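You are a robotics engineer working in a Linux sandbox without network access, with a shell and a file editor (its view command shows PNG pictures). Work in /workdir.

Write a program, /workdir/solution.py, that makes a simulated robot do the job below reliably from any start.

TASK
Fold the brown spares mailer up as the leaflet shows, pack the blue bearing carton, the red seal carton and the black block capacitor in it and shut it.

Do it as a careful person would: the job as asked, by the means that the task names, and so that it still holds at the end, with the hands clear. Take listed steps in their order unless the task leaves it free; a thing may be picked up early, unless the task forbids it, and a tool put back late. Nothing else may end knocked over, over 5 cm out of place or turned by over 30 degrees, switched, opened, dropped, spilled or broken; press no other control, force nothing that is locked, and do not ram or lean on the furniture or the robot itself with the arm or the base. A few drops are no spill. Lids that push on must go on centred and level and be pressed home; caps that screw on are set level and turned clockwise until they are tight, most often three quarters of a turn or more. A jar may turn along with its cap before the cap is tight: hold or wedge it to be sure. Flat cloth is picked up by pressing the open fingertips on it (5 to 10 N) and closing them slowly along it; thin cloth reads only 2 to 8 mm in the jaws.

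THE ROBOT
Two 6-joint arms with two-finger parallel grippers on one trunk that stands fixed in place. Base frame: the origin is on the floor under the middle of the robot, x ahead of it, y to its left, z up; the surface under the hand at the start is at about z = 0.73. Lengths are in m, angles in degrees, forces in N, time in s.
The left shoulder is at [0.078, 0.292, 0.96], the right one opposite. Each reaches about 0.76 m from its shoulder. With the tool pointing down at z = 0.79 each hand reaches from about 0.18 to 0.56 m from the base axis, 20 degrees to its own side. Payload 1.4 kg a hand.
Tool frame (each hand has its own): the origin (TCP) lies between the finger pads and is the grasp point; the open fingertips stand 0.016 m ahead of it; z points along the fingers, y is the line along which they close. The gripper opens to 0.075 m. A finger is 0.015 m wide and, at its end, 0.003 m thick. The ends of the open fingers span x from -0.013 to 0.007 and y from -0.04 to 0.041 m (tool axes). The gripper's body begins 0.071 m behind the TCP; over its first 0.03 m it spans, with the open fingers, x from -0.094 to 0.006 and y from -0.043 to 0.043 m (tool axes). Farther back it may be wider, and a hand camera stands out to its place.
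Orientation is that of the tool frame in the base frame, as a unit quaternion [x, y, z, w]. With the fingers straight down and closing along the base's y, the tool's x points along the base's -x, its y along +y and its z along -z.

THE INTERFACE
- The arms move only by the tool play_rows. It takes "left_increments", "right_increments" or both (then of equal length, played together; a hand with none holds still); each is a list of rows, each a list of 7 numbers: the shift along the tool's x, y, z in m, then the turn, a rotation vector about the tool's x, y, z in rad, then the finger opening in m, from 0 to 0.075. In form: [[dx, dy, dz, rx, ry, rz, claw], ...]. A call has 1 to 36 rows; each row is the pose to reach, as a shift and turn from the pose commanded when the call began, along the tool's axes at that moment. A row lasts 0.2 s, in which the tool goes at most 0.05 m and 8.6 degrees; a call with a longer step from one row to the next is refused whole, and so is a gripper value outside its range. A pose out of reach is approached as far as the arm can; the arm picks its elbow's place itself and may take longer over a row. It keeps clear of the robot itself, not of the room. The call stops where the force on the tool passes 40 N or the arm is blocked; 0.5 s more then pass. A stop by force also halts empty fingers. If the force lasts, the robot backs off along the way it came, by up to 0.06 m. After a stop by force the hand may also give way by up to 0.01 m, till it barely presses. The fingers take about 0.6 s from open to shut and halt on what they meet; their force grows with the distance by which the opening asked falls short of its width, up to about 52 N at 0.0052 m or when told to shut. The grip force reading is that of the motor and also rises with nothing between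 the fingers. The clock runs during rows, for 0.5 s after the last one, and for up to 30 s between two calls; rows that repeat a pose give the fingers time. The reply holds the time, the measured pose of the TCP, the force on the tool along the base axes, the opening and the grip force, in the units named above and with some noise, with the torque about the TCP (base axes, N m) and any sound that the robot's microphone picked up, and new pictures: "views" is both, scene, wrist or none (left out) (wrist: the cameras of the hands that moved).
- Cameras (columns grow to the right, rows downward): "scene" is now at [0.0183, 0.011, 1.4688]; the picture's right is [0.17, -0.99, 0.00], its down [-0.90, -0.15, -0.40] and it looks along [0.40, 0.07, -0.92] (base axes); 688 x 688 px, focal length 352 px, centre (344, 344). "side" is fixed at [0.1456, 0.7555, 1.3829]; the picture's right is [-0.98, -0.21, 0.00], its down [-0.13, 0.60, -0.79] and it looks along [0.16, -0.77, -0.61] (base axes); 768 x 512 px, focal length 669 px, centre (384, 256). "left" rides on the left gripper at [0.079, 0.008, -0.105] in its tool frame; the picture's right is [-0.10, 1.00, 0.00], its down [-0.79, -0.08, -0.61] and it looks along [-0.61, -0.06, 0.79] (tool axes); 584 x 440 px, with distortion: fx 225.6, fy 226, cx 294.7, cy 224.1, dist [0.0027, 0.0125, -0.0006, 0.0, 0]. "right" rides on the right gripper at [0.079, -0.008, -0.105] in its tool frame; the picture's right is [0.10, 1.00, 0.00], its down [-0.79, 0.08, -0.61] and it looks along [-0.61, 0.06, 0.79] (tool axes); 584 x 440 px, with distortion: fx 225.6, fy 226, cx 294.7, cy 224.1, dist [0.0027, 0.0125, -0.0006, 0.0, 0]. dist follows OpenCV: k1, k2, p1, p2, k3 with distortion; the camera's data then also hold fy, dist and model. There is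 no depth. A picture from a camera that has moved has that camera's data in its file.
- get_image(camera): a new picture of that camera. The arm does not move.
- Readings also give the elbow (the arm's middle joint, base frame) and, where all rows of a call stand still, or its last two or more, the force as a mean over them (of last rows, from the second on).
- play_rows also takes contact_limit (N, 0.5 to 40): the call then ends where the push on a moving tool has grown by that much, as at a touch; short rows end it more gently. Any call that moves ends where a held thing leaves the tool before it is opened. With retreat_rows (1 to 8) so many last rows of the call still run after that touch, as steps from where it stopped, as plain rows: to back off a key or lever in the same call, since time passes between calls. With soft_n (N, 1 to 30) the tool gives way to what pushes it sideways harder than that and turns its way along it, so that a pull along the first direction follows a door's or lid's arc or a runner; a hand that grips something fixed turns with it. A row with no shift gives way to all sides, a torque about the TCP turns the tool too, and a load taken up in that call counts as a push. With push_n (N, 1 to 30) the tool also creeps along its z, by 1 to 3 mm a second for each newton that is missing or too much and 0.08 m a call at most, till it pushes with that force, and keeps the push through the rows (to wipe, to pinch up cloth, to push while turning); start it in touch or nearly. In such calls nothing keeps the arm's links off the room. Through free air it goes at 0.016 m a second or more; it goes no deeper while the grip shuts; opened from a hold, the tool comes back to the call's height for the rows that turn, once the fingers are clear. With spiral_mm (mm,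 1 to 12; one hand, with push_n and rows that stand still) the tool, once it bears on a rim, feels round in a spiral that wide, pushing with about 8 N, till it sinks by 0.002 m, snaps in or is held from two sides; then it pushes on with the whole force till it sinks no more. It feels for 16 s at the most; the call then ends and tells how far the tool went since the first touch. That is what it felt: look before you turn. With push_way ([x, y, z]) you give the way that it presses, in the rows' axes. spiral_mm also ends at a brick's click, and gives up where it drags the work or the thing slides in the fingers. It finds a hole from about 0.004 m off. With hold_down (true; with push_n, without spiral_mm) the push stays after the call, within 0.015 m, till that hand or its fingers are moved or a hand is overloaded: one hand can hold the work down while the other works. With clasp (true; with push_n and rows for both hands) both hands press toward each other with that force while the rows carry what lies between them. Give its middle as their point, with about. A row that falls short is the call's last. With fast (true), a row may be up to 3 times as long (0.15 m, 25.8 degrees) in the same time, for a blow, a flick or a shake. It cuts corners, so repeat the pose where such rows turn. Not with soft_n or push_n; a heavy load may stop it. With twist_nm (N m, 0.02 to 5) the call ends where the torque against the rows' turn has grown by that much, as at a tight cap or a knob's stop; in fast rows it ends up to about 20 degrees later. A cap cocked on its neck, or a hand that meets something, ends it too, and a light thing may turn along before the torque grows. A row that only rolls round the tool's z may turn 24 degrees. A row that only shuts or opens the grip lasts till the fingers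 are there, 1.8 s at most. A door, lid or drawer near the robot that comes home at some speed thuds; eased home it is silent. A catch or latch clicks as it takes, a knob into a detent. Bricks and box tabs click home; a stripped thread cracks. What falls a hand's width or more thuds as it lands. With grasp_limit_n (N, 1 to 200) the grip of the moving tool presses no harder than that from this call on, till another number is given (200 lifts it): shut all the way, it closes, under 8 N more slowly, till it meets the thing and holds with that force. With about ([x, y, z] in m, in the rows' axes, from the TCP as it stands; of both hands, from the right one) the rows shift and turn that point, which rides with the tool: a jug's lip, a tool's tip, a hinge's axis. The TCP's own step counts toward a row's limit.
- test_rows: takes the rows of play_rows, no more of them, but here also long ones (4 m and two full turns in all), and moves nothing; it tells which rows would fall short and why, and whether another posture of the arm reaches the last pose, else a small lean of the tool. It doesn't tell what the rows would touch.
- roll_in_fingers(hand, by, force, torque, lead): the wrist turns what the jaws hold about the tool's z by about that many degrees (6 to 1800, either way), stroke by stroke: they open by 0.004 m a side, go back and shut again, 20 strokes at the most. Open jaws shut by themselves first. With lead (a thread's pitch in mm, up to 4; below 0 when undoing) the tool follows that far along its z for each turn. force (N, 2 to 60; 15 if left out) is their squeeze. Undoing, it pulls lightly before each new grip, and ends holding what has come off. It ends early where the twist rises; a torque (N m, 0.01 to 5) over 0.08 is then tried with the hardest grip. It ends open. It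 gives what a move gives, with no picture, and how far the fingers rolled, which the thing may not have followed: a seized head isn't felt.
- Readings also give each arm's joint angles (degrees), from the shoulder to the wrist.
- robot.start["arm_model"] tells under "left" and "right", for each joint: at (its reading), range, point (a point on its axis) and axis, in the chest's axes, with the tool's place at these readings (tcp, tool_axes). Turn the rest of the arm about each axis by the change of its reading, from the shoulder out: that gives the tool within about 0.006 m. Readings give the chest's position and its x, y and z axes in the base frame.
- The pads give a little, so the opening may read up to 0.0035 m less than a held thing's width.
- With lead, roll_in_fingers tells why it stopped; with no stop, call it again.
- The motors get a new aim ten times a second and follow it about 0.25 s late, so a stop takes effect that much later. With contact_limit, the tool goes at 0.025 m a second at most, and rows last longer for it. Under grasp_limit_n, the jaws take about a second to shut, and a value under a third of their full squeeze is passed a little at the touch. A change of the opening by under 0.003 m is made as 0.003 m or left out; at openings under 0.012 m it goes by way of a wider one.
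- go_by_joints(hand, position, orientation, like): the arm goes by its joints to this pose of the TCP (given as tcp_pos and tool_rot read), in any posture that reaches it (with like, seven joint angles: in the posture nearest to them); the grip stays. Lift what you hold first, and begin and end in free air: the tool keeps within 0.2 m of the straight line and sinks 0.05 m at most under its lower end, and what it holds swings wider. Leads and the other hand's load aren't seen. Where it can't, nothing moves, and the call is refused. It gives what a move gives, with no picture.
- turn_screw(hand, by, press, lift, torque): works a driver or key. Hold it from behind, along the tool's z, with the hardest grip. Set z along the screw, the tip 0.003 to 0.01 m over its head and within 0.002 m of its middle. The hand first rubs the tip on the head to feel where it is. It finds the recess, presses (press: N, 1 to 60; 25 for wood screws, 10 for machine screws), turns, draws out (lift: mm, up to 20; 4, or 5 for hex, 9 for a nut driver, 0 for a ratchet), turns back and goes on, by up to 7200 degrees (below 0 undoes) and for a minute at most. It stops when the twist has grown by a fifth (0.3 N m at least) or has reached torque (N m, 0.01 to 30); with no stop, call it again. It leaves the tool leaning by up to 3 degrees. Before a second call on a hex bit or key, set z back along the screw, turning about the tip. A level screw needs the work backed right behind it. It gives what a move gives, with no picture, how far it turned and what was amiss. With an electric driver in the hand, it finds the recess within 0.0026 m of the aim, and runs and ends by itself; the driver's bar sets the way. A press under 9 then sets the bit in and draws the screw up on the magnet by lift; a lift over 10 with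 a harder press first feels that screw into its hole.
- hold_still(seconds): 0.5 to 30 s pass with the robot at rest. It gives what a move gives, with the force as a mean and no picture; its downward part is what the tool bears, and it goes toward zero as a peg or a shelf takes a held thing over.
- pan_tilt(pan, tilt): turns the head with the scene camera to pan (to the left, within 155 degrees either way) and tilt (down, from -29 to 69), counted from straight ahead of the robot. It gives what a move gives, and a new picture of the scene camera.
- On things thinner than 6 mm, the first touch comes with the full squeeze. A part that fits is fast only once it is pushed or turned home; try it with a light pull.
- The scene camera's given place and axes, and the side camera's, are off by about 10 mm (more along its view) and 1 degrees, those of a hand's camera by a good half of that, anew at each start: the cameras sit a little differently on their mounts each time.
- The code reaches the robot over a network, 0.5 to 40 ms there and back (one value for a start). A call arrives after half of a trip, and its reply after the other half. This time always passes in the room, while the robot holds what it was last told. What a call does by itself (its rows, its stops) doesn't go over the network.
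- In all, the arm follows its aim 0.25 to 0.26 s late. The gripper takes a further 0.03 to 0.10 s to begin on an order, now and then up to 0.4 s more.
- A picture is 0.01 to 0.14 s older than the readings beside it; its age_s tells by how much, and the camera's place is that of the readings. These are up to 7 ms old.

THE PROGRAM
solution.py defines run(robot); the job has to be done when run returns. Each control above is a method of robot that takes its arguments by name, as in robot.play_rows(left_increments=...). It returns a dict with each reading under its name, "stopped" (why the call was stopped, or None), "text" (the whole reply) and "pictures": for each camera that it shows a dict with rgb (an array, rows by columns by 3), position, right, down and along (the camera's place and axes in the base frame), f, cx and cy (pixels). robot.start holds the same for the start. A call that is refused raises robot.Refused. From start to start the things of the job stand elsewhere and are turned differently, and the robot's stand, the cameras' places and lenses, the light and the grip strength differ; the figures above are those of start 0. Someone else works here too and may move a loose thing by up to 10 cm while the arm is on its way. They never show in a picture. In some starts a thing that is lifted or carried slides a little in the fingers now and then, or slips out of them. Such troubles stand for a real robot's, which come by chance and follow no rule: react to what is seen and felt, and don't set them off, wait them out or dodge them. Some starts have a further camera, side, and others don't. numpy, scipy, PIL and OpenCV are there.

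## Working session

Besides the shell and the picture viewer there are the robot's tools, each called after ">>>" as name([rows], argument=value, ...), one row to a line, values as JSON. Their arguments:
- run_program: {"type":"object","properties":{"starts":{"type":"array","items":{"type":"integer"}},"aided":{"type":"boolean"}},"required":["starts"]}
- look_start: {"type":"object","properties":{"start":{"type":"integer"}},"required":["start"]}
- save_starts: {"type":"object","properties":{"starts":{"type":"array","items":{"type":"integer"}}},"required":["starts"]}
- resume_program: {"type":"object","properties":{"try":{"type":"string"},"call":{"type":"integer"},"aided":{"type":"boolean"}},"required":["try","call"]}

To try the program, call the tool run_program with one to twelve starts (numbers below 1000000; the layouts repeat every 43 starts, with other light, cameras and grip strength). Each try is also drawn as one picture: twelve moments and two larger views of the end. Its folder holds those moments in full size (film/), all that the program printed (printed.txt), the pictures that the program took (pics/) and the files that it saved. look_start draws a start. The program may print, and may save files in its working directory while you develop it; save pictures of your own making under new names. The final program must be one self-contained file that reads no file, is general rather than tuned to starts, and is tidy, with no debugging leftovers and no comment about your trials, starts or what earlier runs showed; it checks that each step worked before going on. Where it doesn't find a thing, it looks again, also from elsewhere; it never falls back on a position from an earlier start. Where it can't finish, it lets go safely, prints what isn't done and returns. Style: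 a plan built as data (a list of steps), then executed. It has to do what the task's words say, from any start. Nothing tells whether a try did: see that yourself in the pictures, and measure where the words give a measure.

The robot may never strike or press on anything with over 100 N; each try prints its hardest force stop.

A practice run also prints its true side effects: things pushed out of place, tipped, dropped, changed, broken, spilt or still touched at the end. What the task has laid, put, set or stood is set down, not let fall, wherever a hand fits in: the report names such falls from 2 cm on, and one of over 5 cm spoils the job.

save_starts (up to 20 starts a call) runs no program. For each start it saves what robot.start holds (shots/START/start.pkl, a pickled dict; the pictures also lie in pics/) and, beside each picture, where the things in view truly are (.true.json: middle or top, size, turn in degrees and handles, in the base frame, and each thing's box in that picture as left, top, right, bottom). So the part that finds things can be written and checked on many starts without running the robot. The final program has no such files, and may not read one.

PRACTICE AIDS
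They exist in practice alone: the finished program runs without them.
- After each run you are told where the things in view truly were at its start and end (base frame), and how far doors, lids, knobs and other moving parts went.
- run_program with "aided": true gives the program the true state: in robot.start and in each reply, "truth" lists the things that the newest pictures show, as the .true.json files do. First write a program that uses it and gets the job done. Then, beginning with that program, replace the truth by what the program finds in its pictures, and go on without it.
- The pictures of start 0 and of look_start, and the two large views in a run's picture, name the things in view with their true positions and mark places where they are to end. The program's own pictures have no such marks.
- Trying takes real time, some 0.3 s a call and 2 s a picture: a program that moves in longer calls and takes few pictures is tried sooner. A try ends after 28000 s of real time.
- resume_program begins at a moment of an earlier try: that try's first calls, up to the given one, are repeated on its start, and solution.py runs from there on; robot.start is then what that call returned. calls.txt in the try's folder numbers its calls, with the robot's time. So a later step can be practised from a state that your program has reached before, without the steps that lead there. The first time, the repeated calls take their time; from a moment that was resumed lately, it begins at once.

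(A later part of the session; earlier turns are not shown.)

```bash
cd /workdir; cat src/g_fold.py src/h_plan.py
```

```text
class Job(Bench):
    """Folds, packs and shuts the mailer."""

    def locate(self, creases=(), cameras=(SCENE, *SIDES)):
        """Corrects the mailer's place, and the angles of some creases, from new pictures."""
        self.frame, self.angles = locate(self.views(cameras), self.frame, self.angles, dict(creases))

    def pinch(self, side, thickness, what, **options):
        opening = self.close(side, **options)
        expect(thickness - 2 < opening < thickness + 2, f"the {HAND[side]} hand missed the {what}")

    # ---- the front wall

    def astride(self, side, opening, tilt=0, height=0, press=0, y=-45):
        """The hand astride the front wall, with its inner finger on the base behind the crease."""
        R = rx(-tilt) @ leaning(side, 25 + 3 * side, 0, 90)
        return self.at(side, (side * 77, y, CARD + height), R, -press * UP, (6.5, -side * opening / 2, 16))

    def grip_edge(self, side):
        self.go(side, (self.astride(side, OPEN, -2.3, 70), OPEN), self.astride(side, OPEN, -2.3, 8), grasp_limit_n=HARD)
        self.go(side, self.astride(side, OPEN, -2.3, -0.5), self.astride(side, OPEN, -3, press=18), speed=20, dwell=2)
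        return self.close(side, GENTLE)

    def raise_front(self):
        """One hand grips the wall by its edge and tips it up; the other then shuts on it, which stands it up."""
        opening = self.grip_edge(LEFT)
        expect(opening > 62, "the fingers missed the front wall's edge")
        for tilt in (5, 15, 28):
            self.go(LEFT, self.astride(LEFT, self.arms.opening(LEFT), tilt, press=18), spin=15, dwell=1)
            self.note(tilt)
            expect(self.arms.opening(LEFT) > 57, "the front wall's edge slipped from the fingers")
        self.grip_edge(RIGHT)
        self.note("second")
        self.go(LEFT, OPEN, grasp_limit_n=HARD)
        self.go(LEFT, self.astride(LEFT, OPEN, 28), self.astride(LEFT, OPEN, 20, 90), ready(LEFT))
        self.go(RIGHT, *((self.astride(RIGHT, opening, press=12, y=y), opening) for opening, y in ((45, -46), (30, -47), (15, -48), (3, -49.5))),
                speed=40, grasp_limit_n=HARD)
        self.pinch(RIGHT, CARD, "front wall")
        self.angles["front"] = 90

    def wall_grip(self, side, angle=89, press=0, radius=32):
        x, lean = {LEFT: (49, 36), RIGHT: (57, 27)}[side]
        point = (side * (x + (radius - 32) / 2), -HALF_DEPTH - radius * cosd(angle), CARD / 2 + radius * sind(angle))
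        return self.at(side, point, rx(90 - angle) @ leaning(side, lean, 0, 90), -press * UP)

    def take_front(self, side):
        """A hand takes the front wall over from the other one and holds the blank down by it."""
        self.go(side, (self.wall_grip(side, radius=110), 40), self.wall_grip(side))
        self.pinch(side, CARD, "front wall")
        self.leave_front(-side)
        self.go(side, self.wall_grip(side, press=14))

    def leave_front(self, side):
        self.go(side, self.arms.tool(side))
        self.go(side, 40)
        self.go(side, self.wall_grip(side, radius=130), ready(side))

    def slide(self, side, frame, press=0):
        """Moves the blank along the bench by its front wall."""
        self.go(side, self.wall_grip(side, 88))
        self.frame = frame
        self.go(side, self.wall_grip(side, 88), self.wall_grip(side, 88, press), speed=100)

    # ---- the back wall

    def swung(self, angle, gain=1, push=None, top=152):
        """The left hand with the base swung over its back crease by an angle."""
        wall = 90 - 18 * max(0, angle - 90) / (top - 90)
        point = (-49, HALF_DEPTH * (1 - 2 * cosd(angle)) + 32 * cosd(wall), CARD / 2 + 2 * HALF_DEPTH * sind(angle) + 32 * sind(wall))
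        around = 1 + 0.044 * min(angle, 0.38 * angle + 9)
        inward = push or np.interp(angle, (0, 50, 95, 100, 150), (0, 3, 3, 14, 10))
        force = gain * rx(-angle) @ (0, inward, around)
        return self.at(LEFT, point, rx(wall - 90) @ leaning(LEFT, 36, 0, 90), force)

    def crease_back(self):
        """Breaks the back crease by swinging the base over it, at first with the lid pinned down."""
        self.slide(LEFT, SWING)

        def pin(x, y, z, press=0):
            return self.at(RIGHT, (x, y, z), leaning(RIGHT, 25, 0, 90), -press * UP)

        self.go(RIGHT, (pin(55, 143, 100), OPEN), pin(55, 143, 12))
        self.go(RIGHT, pin(55, 143, 5), pin(55, 143, 5, 22), speed=25)
        self.go(LEFT, *(self.swung(angle, push=2) for angle in range(10, 101, 10)), self.swung(100), speed=80)
        self.note("100")
        self.go(RIGHT, pin(55, 143, 8), pin(75, 165, 40), pin(190, 170, 120), ready(RIGHT))
        self.go(LEFT, *(self.swung(angle) for angle in (105, 115, 125, 135, 143, 152)), speed=60, dwell=2)
        self.note("top")
        self.go(LEFT, *(self.swung(angle, 0) for angle in range(132, 19, -20)), self.wall_grip(LEFT, 88), speed=100)
        self.slide(LEFT, WORK, 14)
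        self.angles["back"] = 62
        self.locate({"back": 12})
        expect(self.angles["back"] > 45, "the back wall does not stay up")

    # ---- the ears

    def fold_back_ear(self, side):
        """Strokes the ear far over, so that it rests square to its wall."""
        name, point, wall = ("back ear", side), (side * 124, 90), self.angles["back"]

        def stroke(angle, gap=6, gain=1):
            angles = {name: angle, "back": np.interp(angle, (0, 20, 60, 90, 140, 175), (wall, wall + 4, wall + 8, wall + 4, 46, 33))}
            late = rise(angle, 30, 120)
            return self.at(side, spot(name, angles, (*point, -gap)), leaning(side, 52 - 7 * late, 25 + 20 * late),
                           gain * effort(name, angles, point))

        entry = np.maximum(spot(name, {"back": wall}, (side * 124, 95, -18)), (-np.inf, -np.inf, 12))
        self.go(side, *((self.at(side, entry + way, leaning(side, 52, 25)), 0) for way in ((side * 70, 0, 50), 0)))
        self.go(side, *(stroke(angle) for angle in (10, 30, 50, 70, 95, 115, 135, 155, 175)), speed=80)
        self.note("over")
        self.go(side, stroke(140, 14, 0), stroke(100, 18, 0), stroke(75, 18, 0), self.at(side, (side * 190, -20, 90), leaning(side, 45, 45)))
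        self.angles.update({name: 86, "back": wall - 7})
        self.locate({name: 12, "back": 8})

    def fold_front_ear(self, side):
        name, point, R = ("front ear", side), (side * 124, -92), leaning(side, 32, 0, 60)

        def stroke(angle, gap=6, gain=1):
            angles = {name: angle, "front": 89}
            return self.at(side, spot(name, angles, (*point, -gap)), R, gain * effort(name, angles, point))

        self.go(side, (raised(stroke(0, 30), 70), 0), stroke(0, 22))
        self.go(side, *(stroke(angle) for angle in np.linspace(10, 166, 9)), speed=80)
        self.note("over")
        self.go(side, stroke(126, 18, 0), stroke(96, 18, 0), raised(stroke(96, 18, 0), 80))
        self.angles[name] = 86
        self.locate({name: 12, "back": 5})

    def ear_grip(self, side, wall, ear, back=0, press=0):
        P = panel_pose(("back ear", side), {"back": wall, ("back ear", side): ear})
        z, x = P[:3, :3] @ (-side * sind(38), -cosd(38), 0), P[:3, :3] @ (side * cosd(38), -sind(38), 0)
        return self.at(side, apply(P, (side * 118, 81.6, 0)) - back * z, axes(z, x), -press * UP)

    def ears_grip(self, side, x, y, z, press=0):
        return self.at(side, (side * x, y, z), rx(38) @ leaning(side), -press * UP)

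    def join_ears(self, side):
        """Pulls the back wall upright by its ear, then pinches both ears of that side together, which holds both walls."""
        wall = self.angles["back"]
        self.go(side, self.ears_grip(side, 100, -30, 150), (self.ear_grip(side, wall, 84, 70), 50), self.ear_grip(side, wall, 84))
        self.pinch(side, CARD, "back ear")
        self.go(side, *(self.ear_grip(side, wall + (94 - wall) * share, 94, press=6 * share) for share in (0, 0.33, 0.66, 1)), speed=50, dwell=1)
        self.note("erect")
        self.go(side, 30)
        self.go(side, (self.ears_grip(side, 92, -5, 65), 32), self.ears_grip(side, 92, 14, 26))
        self.go(side, (self.ears_grip(side, 91, 14, 26), 14))
        self.go(side, (self.ears_grip(side, 90, 14, 26), 0), grasp_limit_n=6)
        self.note("light")
        self.go(side, self.ears_grip(side, 90, 12, 18, 3), self.ears_grip(side, 90, 9, 10, 6), speed=30, dwell=1)
        self.close(side)
        self.go(side, self.ears_grip(side, 90, 7, 8, 3))
        self.angles.update({"back": 90, ("back ear", side): 90, ("front ear", side): 90})
        self.note("hard")
        self.leave_front(-side)
        self.locate({"back": 5, "front": 5})

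    # ---- the side walls

    def flap(self, side, x, z, lean, opening=0, tilt=0):
        """The hand with its outer finger under the side flap."""
        R = rx(tilt) @ leaning(side, lean)
        return self.at(side, (side * x, -4, z), R, offset=(0, side * (opening / 2 + 1.5) * (opening > 0), 16)), opening

    def roll_side(self, side):
        """Tips the blank to get a finger under the side flap, lifts the flap, rolls it over the ears and presses its tabs home."""
        held, clicks = self.arms.tool(-side), self.arms.clicks
        tipped = raised(self.frame @ about(ry(-side * 12), (-side * HALF_WIDTH, 0, 0)) @ inv(self.frame) @ held, 12)
        self.arms.move({-side: [held, tipped], side: [self.flap(side, 280, 120, 52), self.flap(side, 260, 14, 52)]})
        self.go(side, self.flap(side, 197, 14, 52))
        self.note("under")
        self.arms.move({-side: [loaded(-side, held, -8 * UP)], side: [self.flap(side, 192, 24, 52)]}, speed=60)
        self.go(side, *(self.flap(side, *row) for row in ((178, 55, 52), (155, 82, 48, 20, 7), (122, 97, 35, 50, 17), (92, 95, 22, OPEN, 25))), speed=80)
        self.note("raised")
        self.go(side, *(self.flap(side, x, z, lean, OPEN, 25) for x, z, lean in ((68, 74, 10), (58, 50, 0), (54, 28, 0), (52, 14, 0))), speed=80)
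        self.note("over")
        self.close(side)
        self.note("pinched")
        self.close(side, 8)
        self.go(side, loaded(side, raised(self.arms.tool(side), -4), -9 * UP), speed=20, dwell=2)
        self.close(side)
        self.note("pressed")
        self.angles.update({("outer", side): 90, ("top", side): 90, ("inner", side): 90, ("back ear", side): 90, ("front ear", side): 90})
        self.let_wall(-side)
        self.locate({("top", side): 8, ("inner", side): 8})

    def let_wall(self, side):
        T = self.arms.tool(side)
        self.go(side, T)
        self.go(side, self.arms.opening(side) + 12)
        self.go(side, T @ shift(z=-120), ready(side))

    # ---- packing

    def pack(self, part):
        side = part.side
        self.locate({"lid": 5})
        grip = self.take(part, [30])
        R, height = ry(part.lean) @ rx(30) @ leaning(side), CARD + 2.5 + 6.5 * sind(30) + part.size[0] / 2 * sind(abs(part.lean))
        way = [self.at(side, point, R) for point in ((side * 170, -70, 110), (part.slot, -60, 110), (part.slot, -12, 80), (part.slot, -2, 45))]
        self.carry(part, raised(self.places[part] @ grip, 70), *way)
        self.carry(part, self.at(side, (part.slot, 0, height + 6), R), speed=60)
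        self.go(side, self.at(side, (part.slot, 0, height - 1), R), speed=20, contact_limit=4, may_stop=True)
        self.go(side, part.size[0] + 5)
        self.go(side, *way[::-1], ready(side))
        del self.places[part]
        self.packed.append(part)
        self.note("packed")

    # ---- the lid

    def vee(self, side, out, ahead, opening, up, lean=75, lid=0, force=(0, 0, 0)):
        """The hand reaching in from the side astride the lid, its front finger `out` beyond the wing's crease,
        `ahead` before the lid and `up` from the lid's crease."""
        point = spot("lid", {"back": 90, "lid": lid}, (side * (LID_HALF + out), LID_HINGE + up, ahead))
        return self.at(side, point, rx(max(lid, 3)) @ leaning(side, lean, 0, 90), force, (0, side * opening / 2, 16)), opening

    def clamp_lid(self, side):
        """Takes the lid low down by one edge, and sets the box square by it."""
        self.locate({"lid": 5})
        self.go(side, self.vee(side, 90, 20, 40, 56, 72), self.vee(side, -20, 20, 40, 26, 72))
        self.pinch(side, CARD, "lid")
        self.frame = WORK
        self.go(side, self.vee(side, -20, 1.5, 0, 26, 72), self.vee(side, -20, 1.5, 0, 26, 72, force=-4 * UP), speed=60)
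        self.angles["lid"] = 0
        self.locate()

    def unclamp_lid(self, side):
        self.go(side, 30)
        self.go(side, self.vee(side, 75, 15, 30, 55, 70))

    def fold_tuck(self, side):
        def stroke(angle, radius, opening, gain=1, out=-34, lean=76):
            gap = 1.5 + 7 * sind(angle) + 7 * max(0, cosd(angle))
            force = gain * effort("tuck", {"back": 90, "tuck": angle}, (0, LID_END + radius))
            return self.vee(side, out, radius * sind(angle) - gap * cosd(angle), opening,
                            LID_END - LID_HINGE + radius * cosd(angle) + gap * sind(angle), lean, force=force)

        self.go(side, self.vee(side, 80, -24, 55, 140, 62), self.vee(side, -34, -24, 55, 140, 76))
        self.go(side, *(stroke(angle, 41, 55) for angle in range(10, 91, 20)), stroke(110, 40, 50), stroke(130, 39, 42), stroke(150, 38, 28), speed=60)
        self.note("over")
        self.go(side, stroke(125, 40, 48, 0), stroke(100, 44, 60, 0), stroke(75, 48, 60, 0), stroke(65, 48, 60, 0), stroke(65, 48, 60, 0, 70, 62), speed=80)
        self.angles["tuck"] = 80
        self.locate({"tuck": 12})

    def fold_wing(self, side):
        """Strokes a wing over and pinches it flat on the lid."""
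        name = ("wing", side)

        def stroke(angle, radius, opening, up):
            force = effort(name, {"back": 90, name: angle}, (side * (LID_HALF + radius), 170))
            return self.vee(side, radius * cosd(angle) + 2 * sind(angle), radius * sind(angle) - 1.5 * cosd(angle) * (2 + cosd(angle)),
                            opening, up, force=force)

        self.go(side, self.vee(side, 75, -24, 50, 56, 64), self.vee(side, 42, -20, 50, 56))
        self.go(side, *(stroke(*row) for row in ((10, 42, 52, 56), (30, 42, 52, 56), (50, 42, 52, 56), (70, 41, 52, 55), (90, 40, 50, 53),
                                                 (110, 38, 43, 50), (130, 35, 34, 47), (150, 32, 22, 45))), speed=60)
        self.go(side, self.vee(side, -29, 5, 8, 45), self.vee(side, -28, 4, 0, 45, force=-3 * UP), speed=30, dwell=2)
        self.angles[name] = 170
        self.note("pinched")

    def crease_lid(self):
        """Bends the lid forward by its wings and lets it go."""
        self.both(lambda side: [self.vee(side, -28, 4, 0, 45, 76, lid, -4 * UP) for lid in (10, 20, 30, 40)], speed=60)
        self.note("forward")
        self.both(lambda side: [self.vee(side, *row, 20) for row in ((-28, 4, 0, 45, 76), (-26, 20, 26, 45, 76), (-10, 30, 40, 48, 76),
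                                                                     (12, 30, 45, 52, 76), (60, 26, 45, 60, 66))], speed=60)
        self.both(lambda side: [ready(side)])
        self.angles.update({"lid": 18, ("wing", LEFT): 100, ("wing", RIGHT): 100})
        self.locate({"lid": 8, "tuck": 8, ("wing", LEFT): 10, ("wing", RIGHT): 10})

    def ridge(self, side, lid, tuck, tilt, above=0, press=0):
        """The hand astride the crease between lid and tuck flap, which it holds at an angle."""
        half = (180 - tuck) / 2
        opening = 80 * sind(half)
        depth = (opening / 2 - CARD / 2 / cosd(half)) * cosd(half) / sind(half)
        point = spot("lid", {"back": 90, "lid": lid}, (side * 15, LID_END, 0)) - (depth - above) * rx(lid - half) @ UP
        return self.at(side, point, rx(tilt) @ leaning(side, 10, 0, 90), -press * UP), opening

    def on_lid(self, side, lid, up, tilt, opening, press):
        """The hand with its back finger on the lid."""
        point = spot("lid", {"back": 90, "lid": lid}, (side * 15, LID_HINGE + up, -CARD / 2))
        return self.at(side, point, rx(tilt) @ leaning(side, 10, 0, 90), -press * UP, (0, -side * (opening / 2 + 1.5), 16)), opening

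    def shut(self, side):
        """Leads the lid down with the tuck flap bent in behind the front wall, and presses it home."""
        lid, tuck = self.angles["lid"] + self.angles["back"] - 90, self.angles["tuck"]
        self.go(side, (self.at(side, (side * 130, 0, 215), leaning(side, 10, 0, 90)), 60),
                self.ridge(side, lid, tuck, -10, 55), self.ridge(side, lid, tuck, -12, 12))
        self.go(side, *(self.ridge(side, *row, press=press) for *row, press in
                        ((35, tuck + 4, -5, 2), (45, 100, 5, 2), (50, 113, 13, 2), (58, 115, 22, 3), (66, 115, 28, 3))), speed=50)
        self.note("entering")
        self.go(side, *(self.on_lid(side, *row) for row in ((70, 66, 12, 52, 3), (75, 66, 2, 70, 4), (82, 68, 0, OPEN, 4), (90, 72, 0, OPEN, 6))), speed=45)
        self.note("down")
        self.go(side, self.on_lid(side, 90, 72, 0, OPEN, 16), speed=20, dwell=3)
        rest = self.on_lid(side, 90, 72, 0, OPEN, 0)[0]
        self.go(side, rest, raised(rest, 60), ready(side))
        self.angles.update({"lid": 90, "tuck": 90, ("wing", LEFT): 90, ("wing", RIGHT): 90})
        self.locate({"lid": 8})

    def note(self, tag):
        pass
# ---------------------------------------------------------------- the plan

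PLAN = [
    ("find the blank", Job.find_blank),
    ("learn the hands' and cameras' errors", Job.calibrate),
    ("find the parts", Job.survey),
    *((f"move the {part.name} aside", Job.move_aside, part) for part in PARTS),
    ("square the blank", Job.square_blank),
    ("raise the front wall", Job.raise_front),
    ("hold the front wall", Job.take_front, LEFT),
    ("raise the back wall", Job.crease_back),
    ("fold the right back ear", Job.fold_back_ear, RIGHT),
    ("fold the right front ear", Job.fold_front_ear, RIGHT),
    ("change hands", Job.take_front, RIGHT),
    ("fold the left back ear", Job.fold_back_ear, LEFT),
    ("fold the left front ear", Job.fold_front_ear, LEFT),
    ("join the left ears", Job.join_ears, LEFT),
    ("roll the right side wall", Job.roll_side, RIGHT),
    ("roll the left side wall", Job.roll_side, LEFT),
    ("let the box go", Job.let_wall, LEFT),
    *((f"pack the {part.name}", Job.pack, part) for part in (BLUE, BLACK, RED)),
    ("hold the lid", Job.clamp_lid, RIGHT),
    ("fold the tuck flap", Job.fold_tuck, LEFT),
    ("fold the left wing", Job.fold_wing, LEFT),
    ("let the lid go", Job.unclamp_lid, RIGHT),
    ("fold the right wing", Job.fold_wing, RIGHT),
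    ("crease the lid", Job.crease_lid),
    ("shut the lid", Job.shut, LEFT),
]


def run(robot):
    job = Job(robot)
    for name, step, *arguments in PLAN:
        step(job, *arguments)
```

```bash
cd /workdir; cat src/a_geom.py src/b_model.py; cat dev/hook.py build.sh tools/off.py
```

```text
"""Folds the spares mailer, packs the three parts in it and shuts it.

Lengths are in mm, angles in degrees, forces in N.  A side is -1 (left) or +1 (right).
The mailer's frame has x to its right, y toward its lid and z up from the bench.
"""
import cv2
import numpy as np
from scipy.spatial import ConvexHull
from scipy.spatial.transform import Rotation

LEFT, RIGHT = -1, 1
SIDES = (LEFT, RIGHT)
HAND = {LEFT: "left", RIGHT: "right"}
BENCH = 730.0
TIP = (0, 0, 16)
UP = np.array([0, 0, 1.0])
inv = np.linalg.inv
norm = np.linalg.norm


# ---------------------------------------------------------------- geometry

def sind(a):
    return np.sin(np.radians(a))


def cosd(a):
    return np.cos(np.radians(a))


def atan2d(y, x):
    return np.degrees(np.arctan2(y, x))


def wrap(a, period=360):
    return (a + period / 2) % period - period / 2


def unit(v):
    v = np.asarray(v, float)
    return v / (norm(v, axis=-1, keepdims=True) + 1e-12)


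def cross(a, b):
    return np.array([a[1] * b[2] - a[2] * b[1], a[2] * b[0] - a[0] * b[2], a[0] * b[1] - a[1] * b[0]])


def turn(vector):
    """Rotation matrix of a rotation vector."""
    x, y, z = np.radians(vector)
    angle = np.sqrt(x * x + y * y + z * z) + 1e-12
    k = np.array([[0, -z, y], [z, 0, -x], [-y, x, 0]]) / angle
    return np.eye(3) + np.sin(angle) * k + (1 - np.cos(angle)) * k @ k


def turn_of(R):
    return Rotation.from_matrix(R[:3, :3]).as_rotvec(degrees=True)


def rx(a):
    return turn((a, 0, 0))


def ry(a):
    return turn((0, a, 0))


def rz(a):
    return turn((0, 0, a))


def pose(R=np.eye(3), p=(0, 0, 0)):
    T = np.eye(4)
    T[:3, :3], T[:3, 3] = R, p
    return T


def shift(x=0, y=0, z=0):
    return pose(p=(x, y, z))


def about(R, point):
    """The motion that turns by R about a point."""
    point = np.asarray(point, float)
    return pose(R, point - R @ point)


def nudge(v):
    """The small motion of a shift and a rotation vector."""
    return pose(turn(v[3:]), v[:3])


def nudge_of(T):
    return np.r_[T[:3, 3], turn_of(T)]


def between(A, B, part):
    """The pose that lies that part of the way from A to B."""
    return pose(A[:3, :3] @ turn(part * turn_of(inv(A) @ B)), A[:3, 3] + part * (B - A)[:3, 3])


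def apply(T, points):
    return np.asarray(points, float) @ T[:3, :3].T + T[:3, 3]


def on_bench(x, y, yaw):
    return pose(rz(yaw), (x, y, BENCH))


def yaw_of(T):
    return atan2d(T[1, 0], T[0, 0])


def axes(z, x):
    """Tool axes with the fingers along z and the camera toward x."""
    z = unit(z)
    x = unit(x - z * (z @ x))
    return np.column_stack([x, cross(z, x), z])


def placed(point, R, offset=TIP):
    """The tool pose with axes R that has its point `offset` at `point`."""
    return pose(R, np.asarray(point, float) - R @ offset)


def leaning(side, lean=0, toward=0, roll=0):
    """Tool axes in the mailer's frame.  The hand leans outward, or `toward` degrees
    round from there to the front; the camera faces front (roll 0) or outward (roll 90)."""
    way = np.array([side * cosd(toward), -sind(toward), 0])
    return turn(lean * cross(UP, way)) @ rz(side * roll) @ axes(-UP, np.array([0, -1.0, 0]))


class Solid:
    """A convex body."""

    def __init__(self, corners):
        self.corners = np.array(corners, float)
        self.planes = np.unique(ConvexHull(self.corners).equations.round(5), axis=0)
        pairs = self.corners[:, None] * 2 / 3 + self.corners / 3
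        self.points = pairs.reshape(-1, 3)[np.unique((pairs / 14).round().reshape(-1, 3), axis=0, return_index=True)[1]]
        self.points = np.vstack([self.corners, self.points])

    def gap(self, T, points):
        """About how near the points come to this body placed at T."""
        return (apply(inv(T), points) @ self.planes[:, :3].T + self.planes[:, 3]).max(1).min()

    def hit(self, T, origin, rays, grown=0.0):
        """How far each ray goes till it meets this body placed at T (inf if it misses)."""
        normals = self.planes[:, :3] @ T[:3, :3].T
        outside = normals @ (origin - T[:3, 3]) + self.planes[:, 3] - grown
        slope = rays @ normals.T
        t = -outside / np.where(np.abs(slope) < 1e-9, 1e-9, slope)
        enter = np.where(slope < 0, t, 0).max(1)
        leave = np.where(slope >= 0, t, np.inf).min(1)
        return np.where(enter < leave, enter, np.inf)


def block(xs, ys, zs):
    return [(x, y, z) for x in xs for y in ys for z in zs]


def drum(axis, centre, radius, ends):
    ring = [[centre[0] + radius * cosd(a), centre[1] + radius * sind(a)] for a in range(0, 360, 36)]
    return [p[:axis] + [end] + p[axis:] for p in ring for end in ends]


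# ---------------------------------------------------------------- the arms

JOINT_LOW = np.array([-148, -88, 2, -88, 2, -118.0])
JOINT_HIGH = np.array([173, 118, 175, 88, 178, 118.0])
JOINT_STIFFNESS = np.array([330, 360, 450, 16, 14, 11.0]) * 1000
UPPER_ARM, FOREARM, ELBOW_BEND, WRIST_LINK = 264.0, 252.3, 13.76, 73.9
HAND_LENGTH, HAND_OFFSET, FULL_SPAN = 166.3, 44.2, 514.0


def shoulder(side):
    return np.array([60, -300 * side, 960.0])


def joints_for(side, T):
    """Joint angles of a tool pose, and the length that the arm has to spare."""
    x, z = T[:3, 0], T[:3, 2]
    d = T[:3, 3] - HAND_LENGTH * z - HAND_OFFSET * x - shoulder(side)
    bearing = atan2d(d[1], d[0])
    out, across = np.array([cosd(bearing), sind(bearing), 0]), np.array([-sind(bearing), cosd(bearing), 0])
    u = unit([z @ out, z[2]])
    r, h = np.hypot(d[0], d[1]) - 20 - WRIST_LINK * u[0], d[2] - WRIST_LINK * u[1]
    span = np.clip(np.hypot(r, h), 100, FULL_SPAN)
    elbow = np.degrees(np.arccos((span ** 2 - UPPER_ARM ** 2 - FOREARM ** 2) / (2 * UPPER_ARM * FOREARM)))
    q2 = atan2d(r, h) - atan2d(FOREARM * sind(elbow), UPPER_ARM + FOREARM * cosd(elbow))
    q3 = elbow + ELBOW_BEND
    q4 = atan2d(u[0], u[1]) % 360 - q2 - q3
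    q5 = 90 - side * np.degrees(np.arcsin(np.clip(z @ across, -1, 1)))
    pivot = unit(cross(across, z))
    q6 = side * atan2d(cross(pivot, x) @ z, pivot @ x)
    return np.array([side * bearing, q2, q3, q4, q5, q6]), FULL_SPAN - np.hypot(r, h)


def arm_at(side, q):
    """Tool pose, joint places and joint axes of an arm with joint angles q."""
    out = np.array([cosd(side * q[0]), sind(side * q[0]), 0])
    across = cross(UP, out)

    def way(a):
        return sind(a) * out + cosd(a) * UP

    first = shoulder(side) + 20 * out
    elbow = first + UPPER_ARM * way(q[1])
    fourth = elbow + FOREARM * way(q[1] + q[2] - ELBOW_BEND)
    u = way(q[1] + q[2] + q[3])
    wrist, pivot = fourth + WRIST_LINK * u, cross(across, u)
    z = sind(q[4]) * u + side * cosd(q[4]) * across
    x = cosd(q[5]) * pivot + side * sind(q[5]) * cross(z, pivot)
    T = pose(np.column_stack([x, cross(z, x), z]), wrist + HAND_LENGTH * z + HAND_OFFSET * x)
    return (T, np.array([shoulder(side), first, elbow, fourth, wrist, wrist]),
            np.array([side * UP, across, across, across, side * pivot, side * z]))


def spare(side, T):
    """How far a pose lies inside the arm's range (degrees or mm, whichever is less)."""
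    q, length = joints_for(side, T)
    return min(np.delete(np.minimum(q - JOINT_LOW, JOINT_HIGH - q), 2).min(), length)


def loaded(side, T, force, offset=TIP):
    """The pose to command so that the soft arm, held at T, pushes with `force`."""
    q = joints_for(side, T)[0]
    _, places, ways = arm_at(side, q)
    torques = np.cross(ways, apply(T, offset) - places) @ force
    return arm_at(side, q + np.degrees(torques / JOINT_STIFFNESS))[0]


def finger_part(rows, way):
    return Solid([(x, way * y, z) for z, x0, x1, thick in rows for x in (x0, x1) for y in (0, thick)])


FINGER_ROWS = ((16, -7, 6.5, 3), (0, -17, 7, 5), (-10, -27, 7, 7), (-30, -46, 7, 15),
               (-42, -60, 7, 20), (-52, -77, 7, 24), (-58, -96, 7, 25), (-71, -96, 7, 25))
FINGER = {way: [finger_part(FINGER_ROWS[a:b], way) for a, b in ((0, 3), (2, 5), (4, 8))] for way in (-1, 1)}
PALM = [Solid(block((-97, 10), (-50, 50), (-90, -71))), Solid(drum(2, (-44, 0), 31, (-200, -90)))]
CAMERA_MOUNT = [Solid(block((-15, 80), (-10, 10), (-134, -122))), Solid(block((66, 103), (-22, 22), (-140, -102)))]
WRIST = [Solid(drum(0, (0, 0), 32, (-92, -36)) + block((-92, -36), (-32, 32), (-50,))),
         Solid(drum(1, (0, -74), 36, (-38, 38)) + block((-40, 30), (-38, 38), (-44,)))]
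LIMB = Solid(drum(2, (0, 0), 45, (-25, 270)))
BEAM = Solid(block((-80, 155), (-430, 430), (795, 880)))


def arm_solids(side, T, opening, camera=True):
    """The bodies of an arm whose tool is at T, each with its pose."""
    _, places, ways = arm_at(side, joints_for(side, T)[0])

    def link(start, end, origin):
        u = unit(places[end] - places[start])
        return pose(np.column_stack([cross(ways[1], u), ways[1], u]), places[origin])

    return ([(s, T @ shift(y=way * opening / 2)) for way in (-1, 1) for s in FINGER[way]]
            + [(s, T) for s in PALM + (CAMERA_MOUNT if camera else [])]
            + [(s, link(3, 4, 4)) for s in WRIST] + [(LIMB, link(2, 3, 2)), (LIMB, link(1, 2, 1))])


# ---------------------------------------------------------------- the mailer

CARD = 3.0
HALF_WIDTH, HALF_DEPTH, WALL_TOP = 93.3, 51.6, 64.5
LID_HINGE, LID_HALF, LID_END = 114.5, 82.2, 214.0
EAR_HINGE = 90.0
CREASE_STIFFNESS = 1.43


class Panel:
    """A stiff part of the blank: its outline as it lies flat, and the crease that it hangs on."""

    def __init__(self, outline, parent=None, hinge=(0, 0), axis=(0, 0)):
        self.parent, self.hinge, self.axis = parent, np.array([*hinge, 0.0]), np.array([*axis, 0.0])
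        self.outline = np.array(outline, float)
        self.solid = Solid([(x, y, z) for x, y in outline for z in (-CARD / 2, CARD / 2)])
        self.width = np.ptp(self.outline @ self.axis[:2])
        rim = []
        for a, b in zip(self.outline, np.roll(self.outline, -1, axis=0)):
            count, along = int(round(norm(b - a) / 7)), unit(b - a)
            out = np.array([along[1], -along[0]])
            out *= np.sign(out @ (a - self.outline.mean(0)))
            rim += [(*(a + (b - a) * (i + 0.5) / count), 0, *along, 0, *out, 0) for i in range(count)]
        self.rim = np.array(rim).reshape(-1, 3, 3)


def oblong(x0, x1, y0, y1):
    return [(x0, y0), (x1, y0), (x1, y1), (x0, y1)]


def make_panels():
    ear = ((90, 54), (137, 55), (137, 97), (112, 110), (90, 111))
    wing = ((82.2, 115.4), (103, 122.6), (122, 138.4), (135.7, 159), (135.7, 187), (82.2, 207))
    tuck = ((77.7, 214), (77.7, 249), (71.6, 264), (56.5, 270))
    inner = ((163.1, -48.5), (223, -45.7), (223, 45.7), (163.1, 48.5))
    panels = {"base": Panel(oblong(-HALF_WIDTH, HALF_WIDTH, -HALF_DEPTH, HALF_DEPTH))}
    for wall, end in (("front", -1), ("back", 1)):
        panels[wall] = Panel(oblong(-90, 90, end * HALF_DEPTH, end * LID_HINGE), "base", (0, end * HALF_DEPTH), (end, 0))
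    panels["lid"] = Panel(oblong(-LID_HALF, LID_HALF, LID_HINGE, LID_END), "back", (0, LID_HINGE), (1, 0))
    panels["tuck"] = Panel(list(tuck) + [(-x, y) for x, y in tuck[::-1]], "lid", (0, LID_END), (1, 0))
    for side in SIDES:
        for name, outline, parent, hinge in (
                ("front ear", [(x, -y - (y > 100)) for x, y in ear], "front", EAR_HINGE),
                ("back ear", ear, "back", EAR_HINGE),
                ("wing", wing, "lid", LID_HALF),
                ("outer", oblong(HALF_WIDTH, 156.3, -52.6, 52.6), "base", HALF_WIDTH),
                ("top", oblong(156.3, 163.1, -49, 49), ("outer", side), 156.3),
                ("inner", inner, ("top", side), 163.1)):
            panels[name, side] = Panel([(side * x, y) for x, y in outline], parent, (side * hinge, 0), (0, -side))
    return panels


PANELS = make_panels()


def unfold(angles, names=PANELS):
    """Where the panels are in the mailer's frame, given the angles of the creases."""
    poses = {None: shift(z=CARD / 2)}

    def place(name):
        if name not in poses:
            panel = PANELS[name]
            poses[name] = place(panel.parent) @ about(turn(angles.get(name, 0) * panel.axis), panel.hinge)
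        return poses[name]

    return {name: place(name) for name in names}


def panel_pose(name, angles):
    return unfold(angles, [name])[name]


def spot(name, angles, point):
    """Where a point of the flat blank has got to."""
    return apply(panel_pose(name, angles), point)


def effort(name, angles, point, rest=0):
    """The force at a point of a panel that holds it against its crease's spring."""
    panel, angle = PANELS[name], angles[name]
    lever = norm(cross(panel.axis, np.array([*point, 0]) - panel.hinge))
    strain = max(0, angle - max(rest, 0.56 * (angle - 14.5)))
    return panel_pose(name, angles)[:3, 2] * CREASE_STIFFNESS * panel.width * np.radians(strain) / lever




# ======================================================== dev hook
import pickle, sys, time, io, traceback
np.set_printoptions(precision=1, suppress=True, linewidth=200, legacy="1.25")
_G = globals()
def _known():
    K = {id(v): ('g', k) for k, v in _G.items() if isinstance(v, (type, Part)) and getattr(v, '__module__', None) == Part.__module__}
    for i, s in enumerate(_SOLIDS): K[id(s)] = ('s', i)
    return K
_SOLIDS = [BEAM, LIMB, *PALM, *CAMERA_MOUNT, *WRIST, *FINGER[-1], *FINGER[1]]
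def dump(obj, fn, robot=None):
    K = _known(); K[id(robot)] = ('r', 0) if robot is not None else None
    class P(pickle.Pickler):
        def persistent_id(s, o): return K.get(id(o))
    with open(fn, 'wb') as f: P(f).dump(obj)
def undump(fn, robot=None):
    class U(pickle.Unpickler):
        def persistent_load(s, p): return _G[p[1]] if p[0] == 'g' else _SOLIDS[p[1]] if p[0] == 's' else robot
    return U(open(fn, 'rb')).load()
_vi = View.__init__
def _vinit(s, pic): _vi(s, pic); s.raw = np.asarray(pic['rgb'], np.uint8)
View.__init__ = _vinit
View.__getstate__ = lambda s: {k: v for k, v in s.__dict__.items() if k != 'rgb'}
def _vset(s, d): s.__dict__.update(d); s.rgb = cv2.GaussianBlur(s.raw.astype(np.float32), (0, 0), 0.6)
View.__setstate__ = _vset
def short(n):
    if isinstance(n, tuple): return ''.join(w[0] for w in n[0].split()) + 'LR'[n[1] > 0]
    return n
def tname(n):
    if isinstance(n, tuple): return HAND[n[1]] + ' ' + {'wing': 'lid wing', 'outer': 'outer wall', 'top': 'wall top', 'inner': 'inner wall'}.get(n[0], n[0])
    return {'front': 'front wall', 'back': 'back wall', 'tuck': 'tuck flap'}.get(n, n)
class Spy:
    def __init__(s, robot): s.r = robot; s.n = 0; s.truth = {}; s.fresh = {}; s.Refused = robot.Refused; s.start = robot.start; s.note(robot.start); s.log = []
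    def note(s, r):
        if 'truth' in r and r.get('pictures'):
            for t in r['truth']:
                n = t['name'].replace('brown spares mailer', 'm'); s.truth[n] = t; s.fresh[n] = getattr(s, 'moves', 0)
    def __getattr__(s, name):
        if name in ('moves',): return 0
        f = getattr(s.r, name)
        def call(**kw):
            r = f(**kw); s.n += 1
            if name != 'get_image': s.moves += 1
            s.note(r); s.log.append((s.n, name, kw, {k: v for k, v in r.items() if k not in ('pictures', 'text', 'truth')}))
            for k, v in r.items():
                if 'out of reach' in k: print(f'   [{s.n}] REACH', k[:5], str(v)[:110])
            if r.get('stopped'): print(f'   [{s.n}] STOP', r['stopped'][:100])
            if r.get('heard'): print(f'   [{s.n}] heard', r['heard'])
            return r
        return call
    def now(s): return {n: t for n, t in s.truth.items() if s.fresh[n] == s.moves}
def true_angles(job): T = job.arms.robot.now(); return {n: T['m ' + tname(n)]['now'] for n in PANELS if 'm ' + tname(n) in T}
def state(job):
    T = job.arms.robot.now(); A = true_angles(job); m = T.get('m')
    out = f'{job.frame[0,3]:.0f},{job.frame[1,3]:.0f},{yaw_of(job.frame):.0f}'
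    if m: out += f'/{m["centre"][0]*1e3:.0f},{m["centre"][1]*1e3:.0f},{m["yaw"]:.0f}' + (f',t{m["tilt"]}' if m.get('tilt') else '')
    for n, a in job.angles.items():
        if n in getattr(job, 'creases', ()) or abs(a - A.get(n, a)) > 5: out += f' {short(n)}{a:.0f}' + (f'/{A[n]:.0f}' if n in A else '')
    return out
def peek(job, tag=''):
    job.arms.robot.get_image(camera='scene'); print('    ', tag, state(job))
def _note(job, tag):
    if not NOTES(job.stepno): return
    spy = job.arms.robot; spy.get_image(camera='scene'); A = true_angles(job); m = spy.now().get('m', {}); old = getattr(job, '_old', {}); job._old = {**old, **A}
    hands = ' '.join(f'{HAND[g][0]}{job.arms.opening(g):.1f}' + str(np.round(job.frame[:3, :3].T @ job.arms.force(g)).astype(int).tolist()).replace(' ', '') for g in SIDES if norm(job.arms.force(g)) > 3 or 0.5 < job.arms.opening(g) < 70)
    print(f'   [{spy.n}] {tag}:', *(f'{short(n)}{a:.0f}' for n, a in A.items() if abs(a - old.get(n, 0)) > 3), f't{m["tilt"]}' if m.get('tilt') else '', hands)
Job.note = _note
NOTES = lambda i: True
_locate = Job.locate
def _spylocate(job, creases=(), *a, **k):
    job.creases = dict(creases); _locate(job, creases, *a, **k); job._old = {**getattr(job, '_old', {}), **true_angles(job)}; job.seen = state(job)
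    if CHEAT:
        A = true_angles(job); m = job.arms.robot.now().get('m'); job.angles.update({n: A[n] for n in job.creases if n in A})
        if m and hasattr(job, 'gauge'):
            T = job.gauge @ on_bench(m['centre'][0] * 1e3, m['centre'][1] * 1e3, m['yaw']); d = apart(T, job.frame)
            if d[0] > 4 or d[1] > 2.5: print('   frame off', np.round(d, 1), '-> truth'); job.frame = T
Job.locate = _spylocate
_flat = Bench.find_flat
def _spyflat(job):
    _flat(job); m = job.arms.robot.now().get('m')
    if m: job.gauge = job.frame @ inv(on_bench(m['centre'][0] * 1e3, m['centre'][1] * 1e3, m['yaw']))
    if NOTES(job.stepno): print('   flat', state(job))
Bench.find_flat = _spyflat
CHEAT = False
_views = Bench.views
def _spyviews(job, *a, **k):
    V = _views(job, *a, **k); spy = job.arms.robot
    if KEEP and job.stepno >= KEEP[0]: dump(dict(views=V, frame=job.frame, angles=dict(job.angles), truth=spy.now(), step=job.stepname, creases=getattr(job, 'creases', {}), gauge=getattr(job, 'gauge', None), caller=sys._getframe(1).f_code.co_name), f'look_{spy.n:03d}.pkl')
    return V
Bench.views = _spyviews
RESUME = None; STOP = None; KEEP = (2,); EXTRA = None
def run(robot):
    spy = Spy(robot); first = 0
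    if RESUME:
        job, spy.n = undump(f'/workdir/runs/{RESUME[0]}/state_{RESUME[1]:02d}.pkl', spy); first = RESUME[1]; job.arms.reply = robot.start
    else: job = Job(spy)
    try:
        for i, (name, step, *arguments) in enumerate(PLAN):
            if i < first: continue
            job.stepno, job.stepname = i, name
            rep = job.arms.reply; job.arms.reply = {k: v for k, v in rep.items() if k != 'pictures'}; dump((job, spy.n), f'state_{i:02d}.pkl', spy)
            if i == STOP: break
            n0 = spy.n; t0 = time.process_time()
            ok = perform(job, name, step, arguments) if 'perform' in _G else step(job, *arguments) or True
            if VERBOSE(i) and spy.n > n0 and i > 2 or not ok: print(f'{i} [{n0}] {name[:26]}: {job.__dict__.pop("seen", "")}')
            if not ok: job.let_go(); break
        if EXTRA: EXTRA(job)
    except Exception as e:
        print(f'FAILED at {job.stepno} {job.stepname} [{spy.n}]:', repr(e)[:200]); traceback.print_exc(file=open('trace.txt', 'w'))
        if not isinstance(e, Failed): print(traceback.format_exc()[-500:])
        _spyviews(job); print('  ', state(job))
    dump((job, spy.n), 'state_end.pkl', spy); pickle.dump(spy.log, open('log.pkl', 'wb'))
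VERBOSE = lambda i: True
#!/bin/bash
# build.sh            -> final solution.py
# build.sh dev [file] -> solution.py with the dev hook and an optional settings file
cd /workdir
python - "$@" <<'P'
import sys,glob
s='\n\n'.join(open(f).read().rstrip()+'\n' for f in sorted(glob.glob('src/*.py')))
if len(sys.argv)>1:
    s+=open('dev/hook.py').read()
    for a in sys.argv[2:]: s+='\n'+(open(a).read() if a.endswith('.py') else a)+'\n'
compile(s,'solution.py','exec'); open('solution.py','w').write(s)
P
import glob,sys,json,time
_src='\n\n'.join(open(f).read() for f in sorted(glob.glob('/workdir/src/*.py')))+open('/workdir/dev/hook.py').read()
exec(compile(_src,'src','exec'))
def overlay(v,fit=None,S=2,crop=None,k=0):
    im=cv2.resize(((v.rgb/255.)**.7*255).astype('uint8'),None,fx=S,fy=S,interpolation=cv2.INTER_CUBIC)
    if fit:
        o=fit.outlines[k]; w=fit.weights[sum(len(x.owner) for x in fit.outlines[:k]):]
        for p,k,c in zip(o.pixels,w,o.on_card): cv2.circle(im,tuple(int(x) for x in np.round(((p+.5)*S-.5)*8)),8,((0,255,255) if c else (0,255,0)) if k>.3 else (255,0,0),-1,shift=3)
    if crop: im=im[int(crop[1]*S):int(crop[3]*S),int(crop[0]*S):int(crop[2]*S)]
    return im
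def save(ims,cols,fn='/tmp/a.png'):
    ims=list(ims); h=max(i.shape[0] for i in ims); w=max(i.shape[1] for i in ims); ims=[np.pad(i,((0,h-i.shape[0]),(0,w-i.shape[1]),(0,0))) for i in ims]; ims+=[ims[0]*0]*(-len(ims)%cols)
    cv2.imwrite(fn,np.vstack([np.hstack(ims[k:k+cols]) for k in range(0,len(ims),cols)])[...,::-1])
def job_of(run,step='end'): return undump(f'/workdir/runs/{run}/state_{step if step=="end" else "%02d"%step}.pkl')[0]
def looks(run): return [(int(f[-7:-4]),undump(f)) for f in sorted(glob.glob(f'/workdir/runs/{run}/look_*.pkl'))]
```

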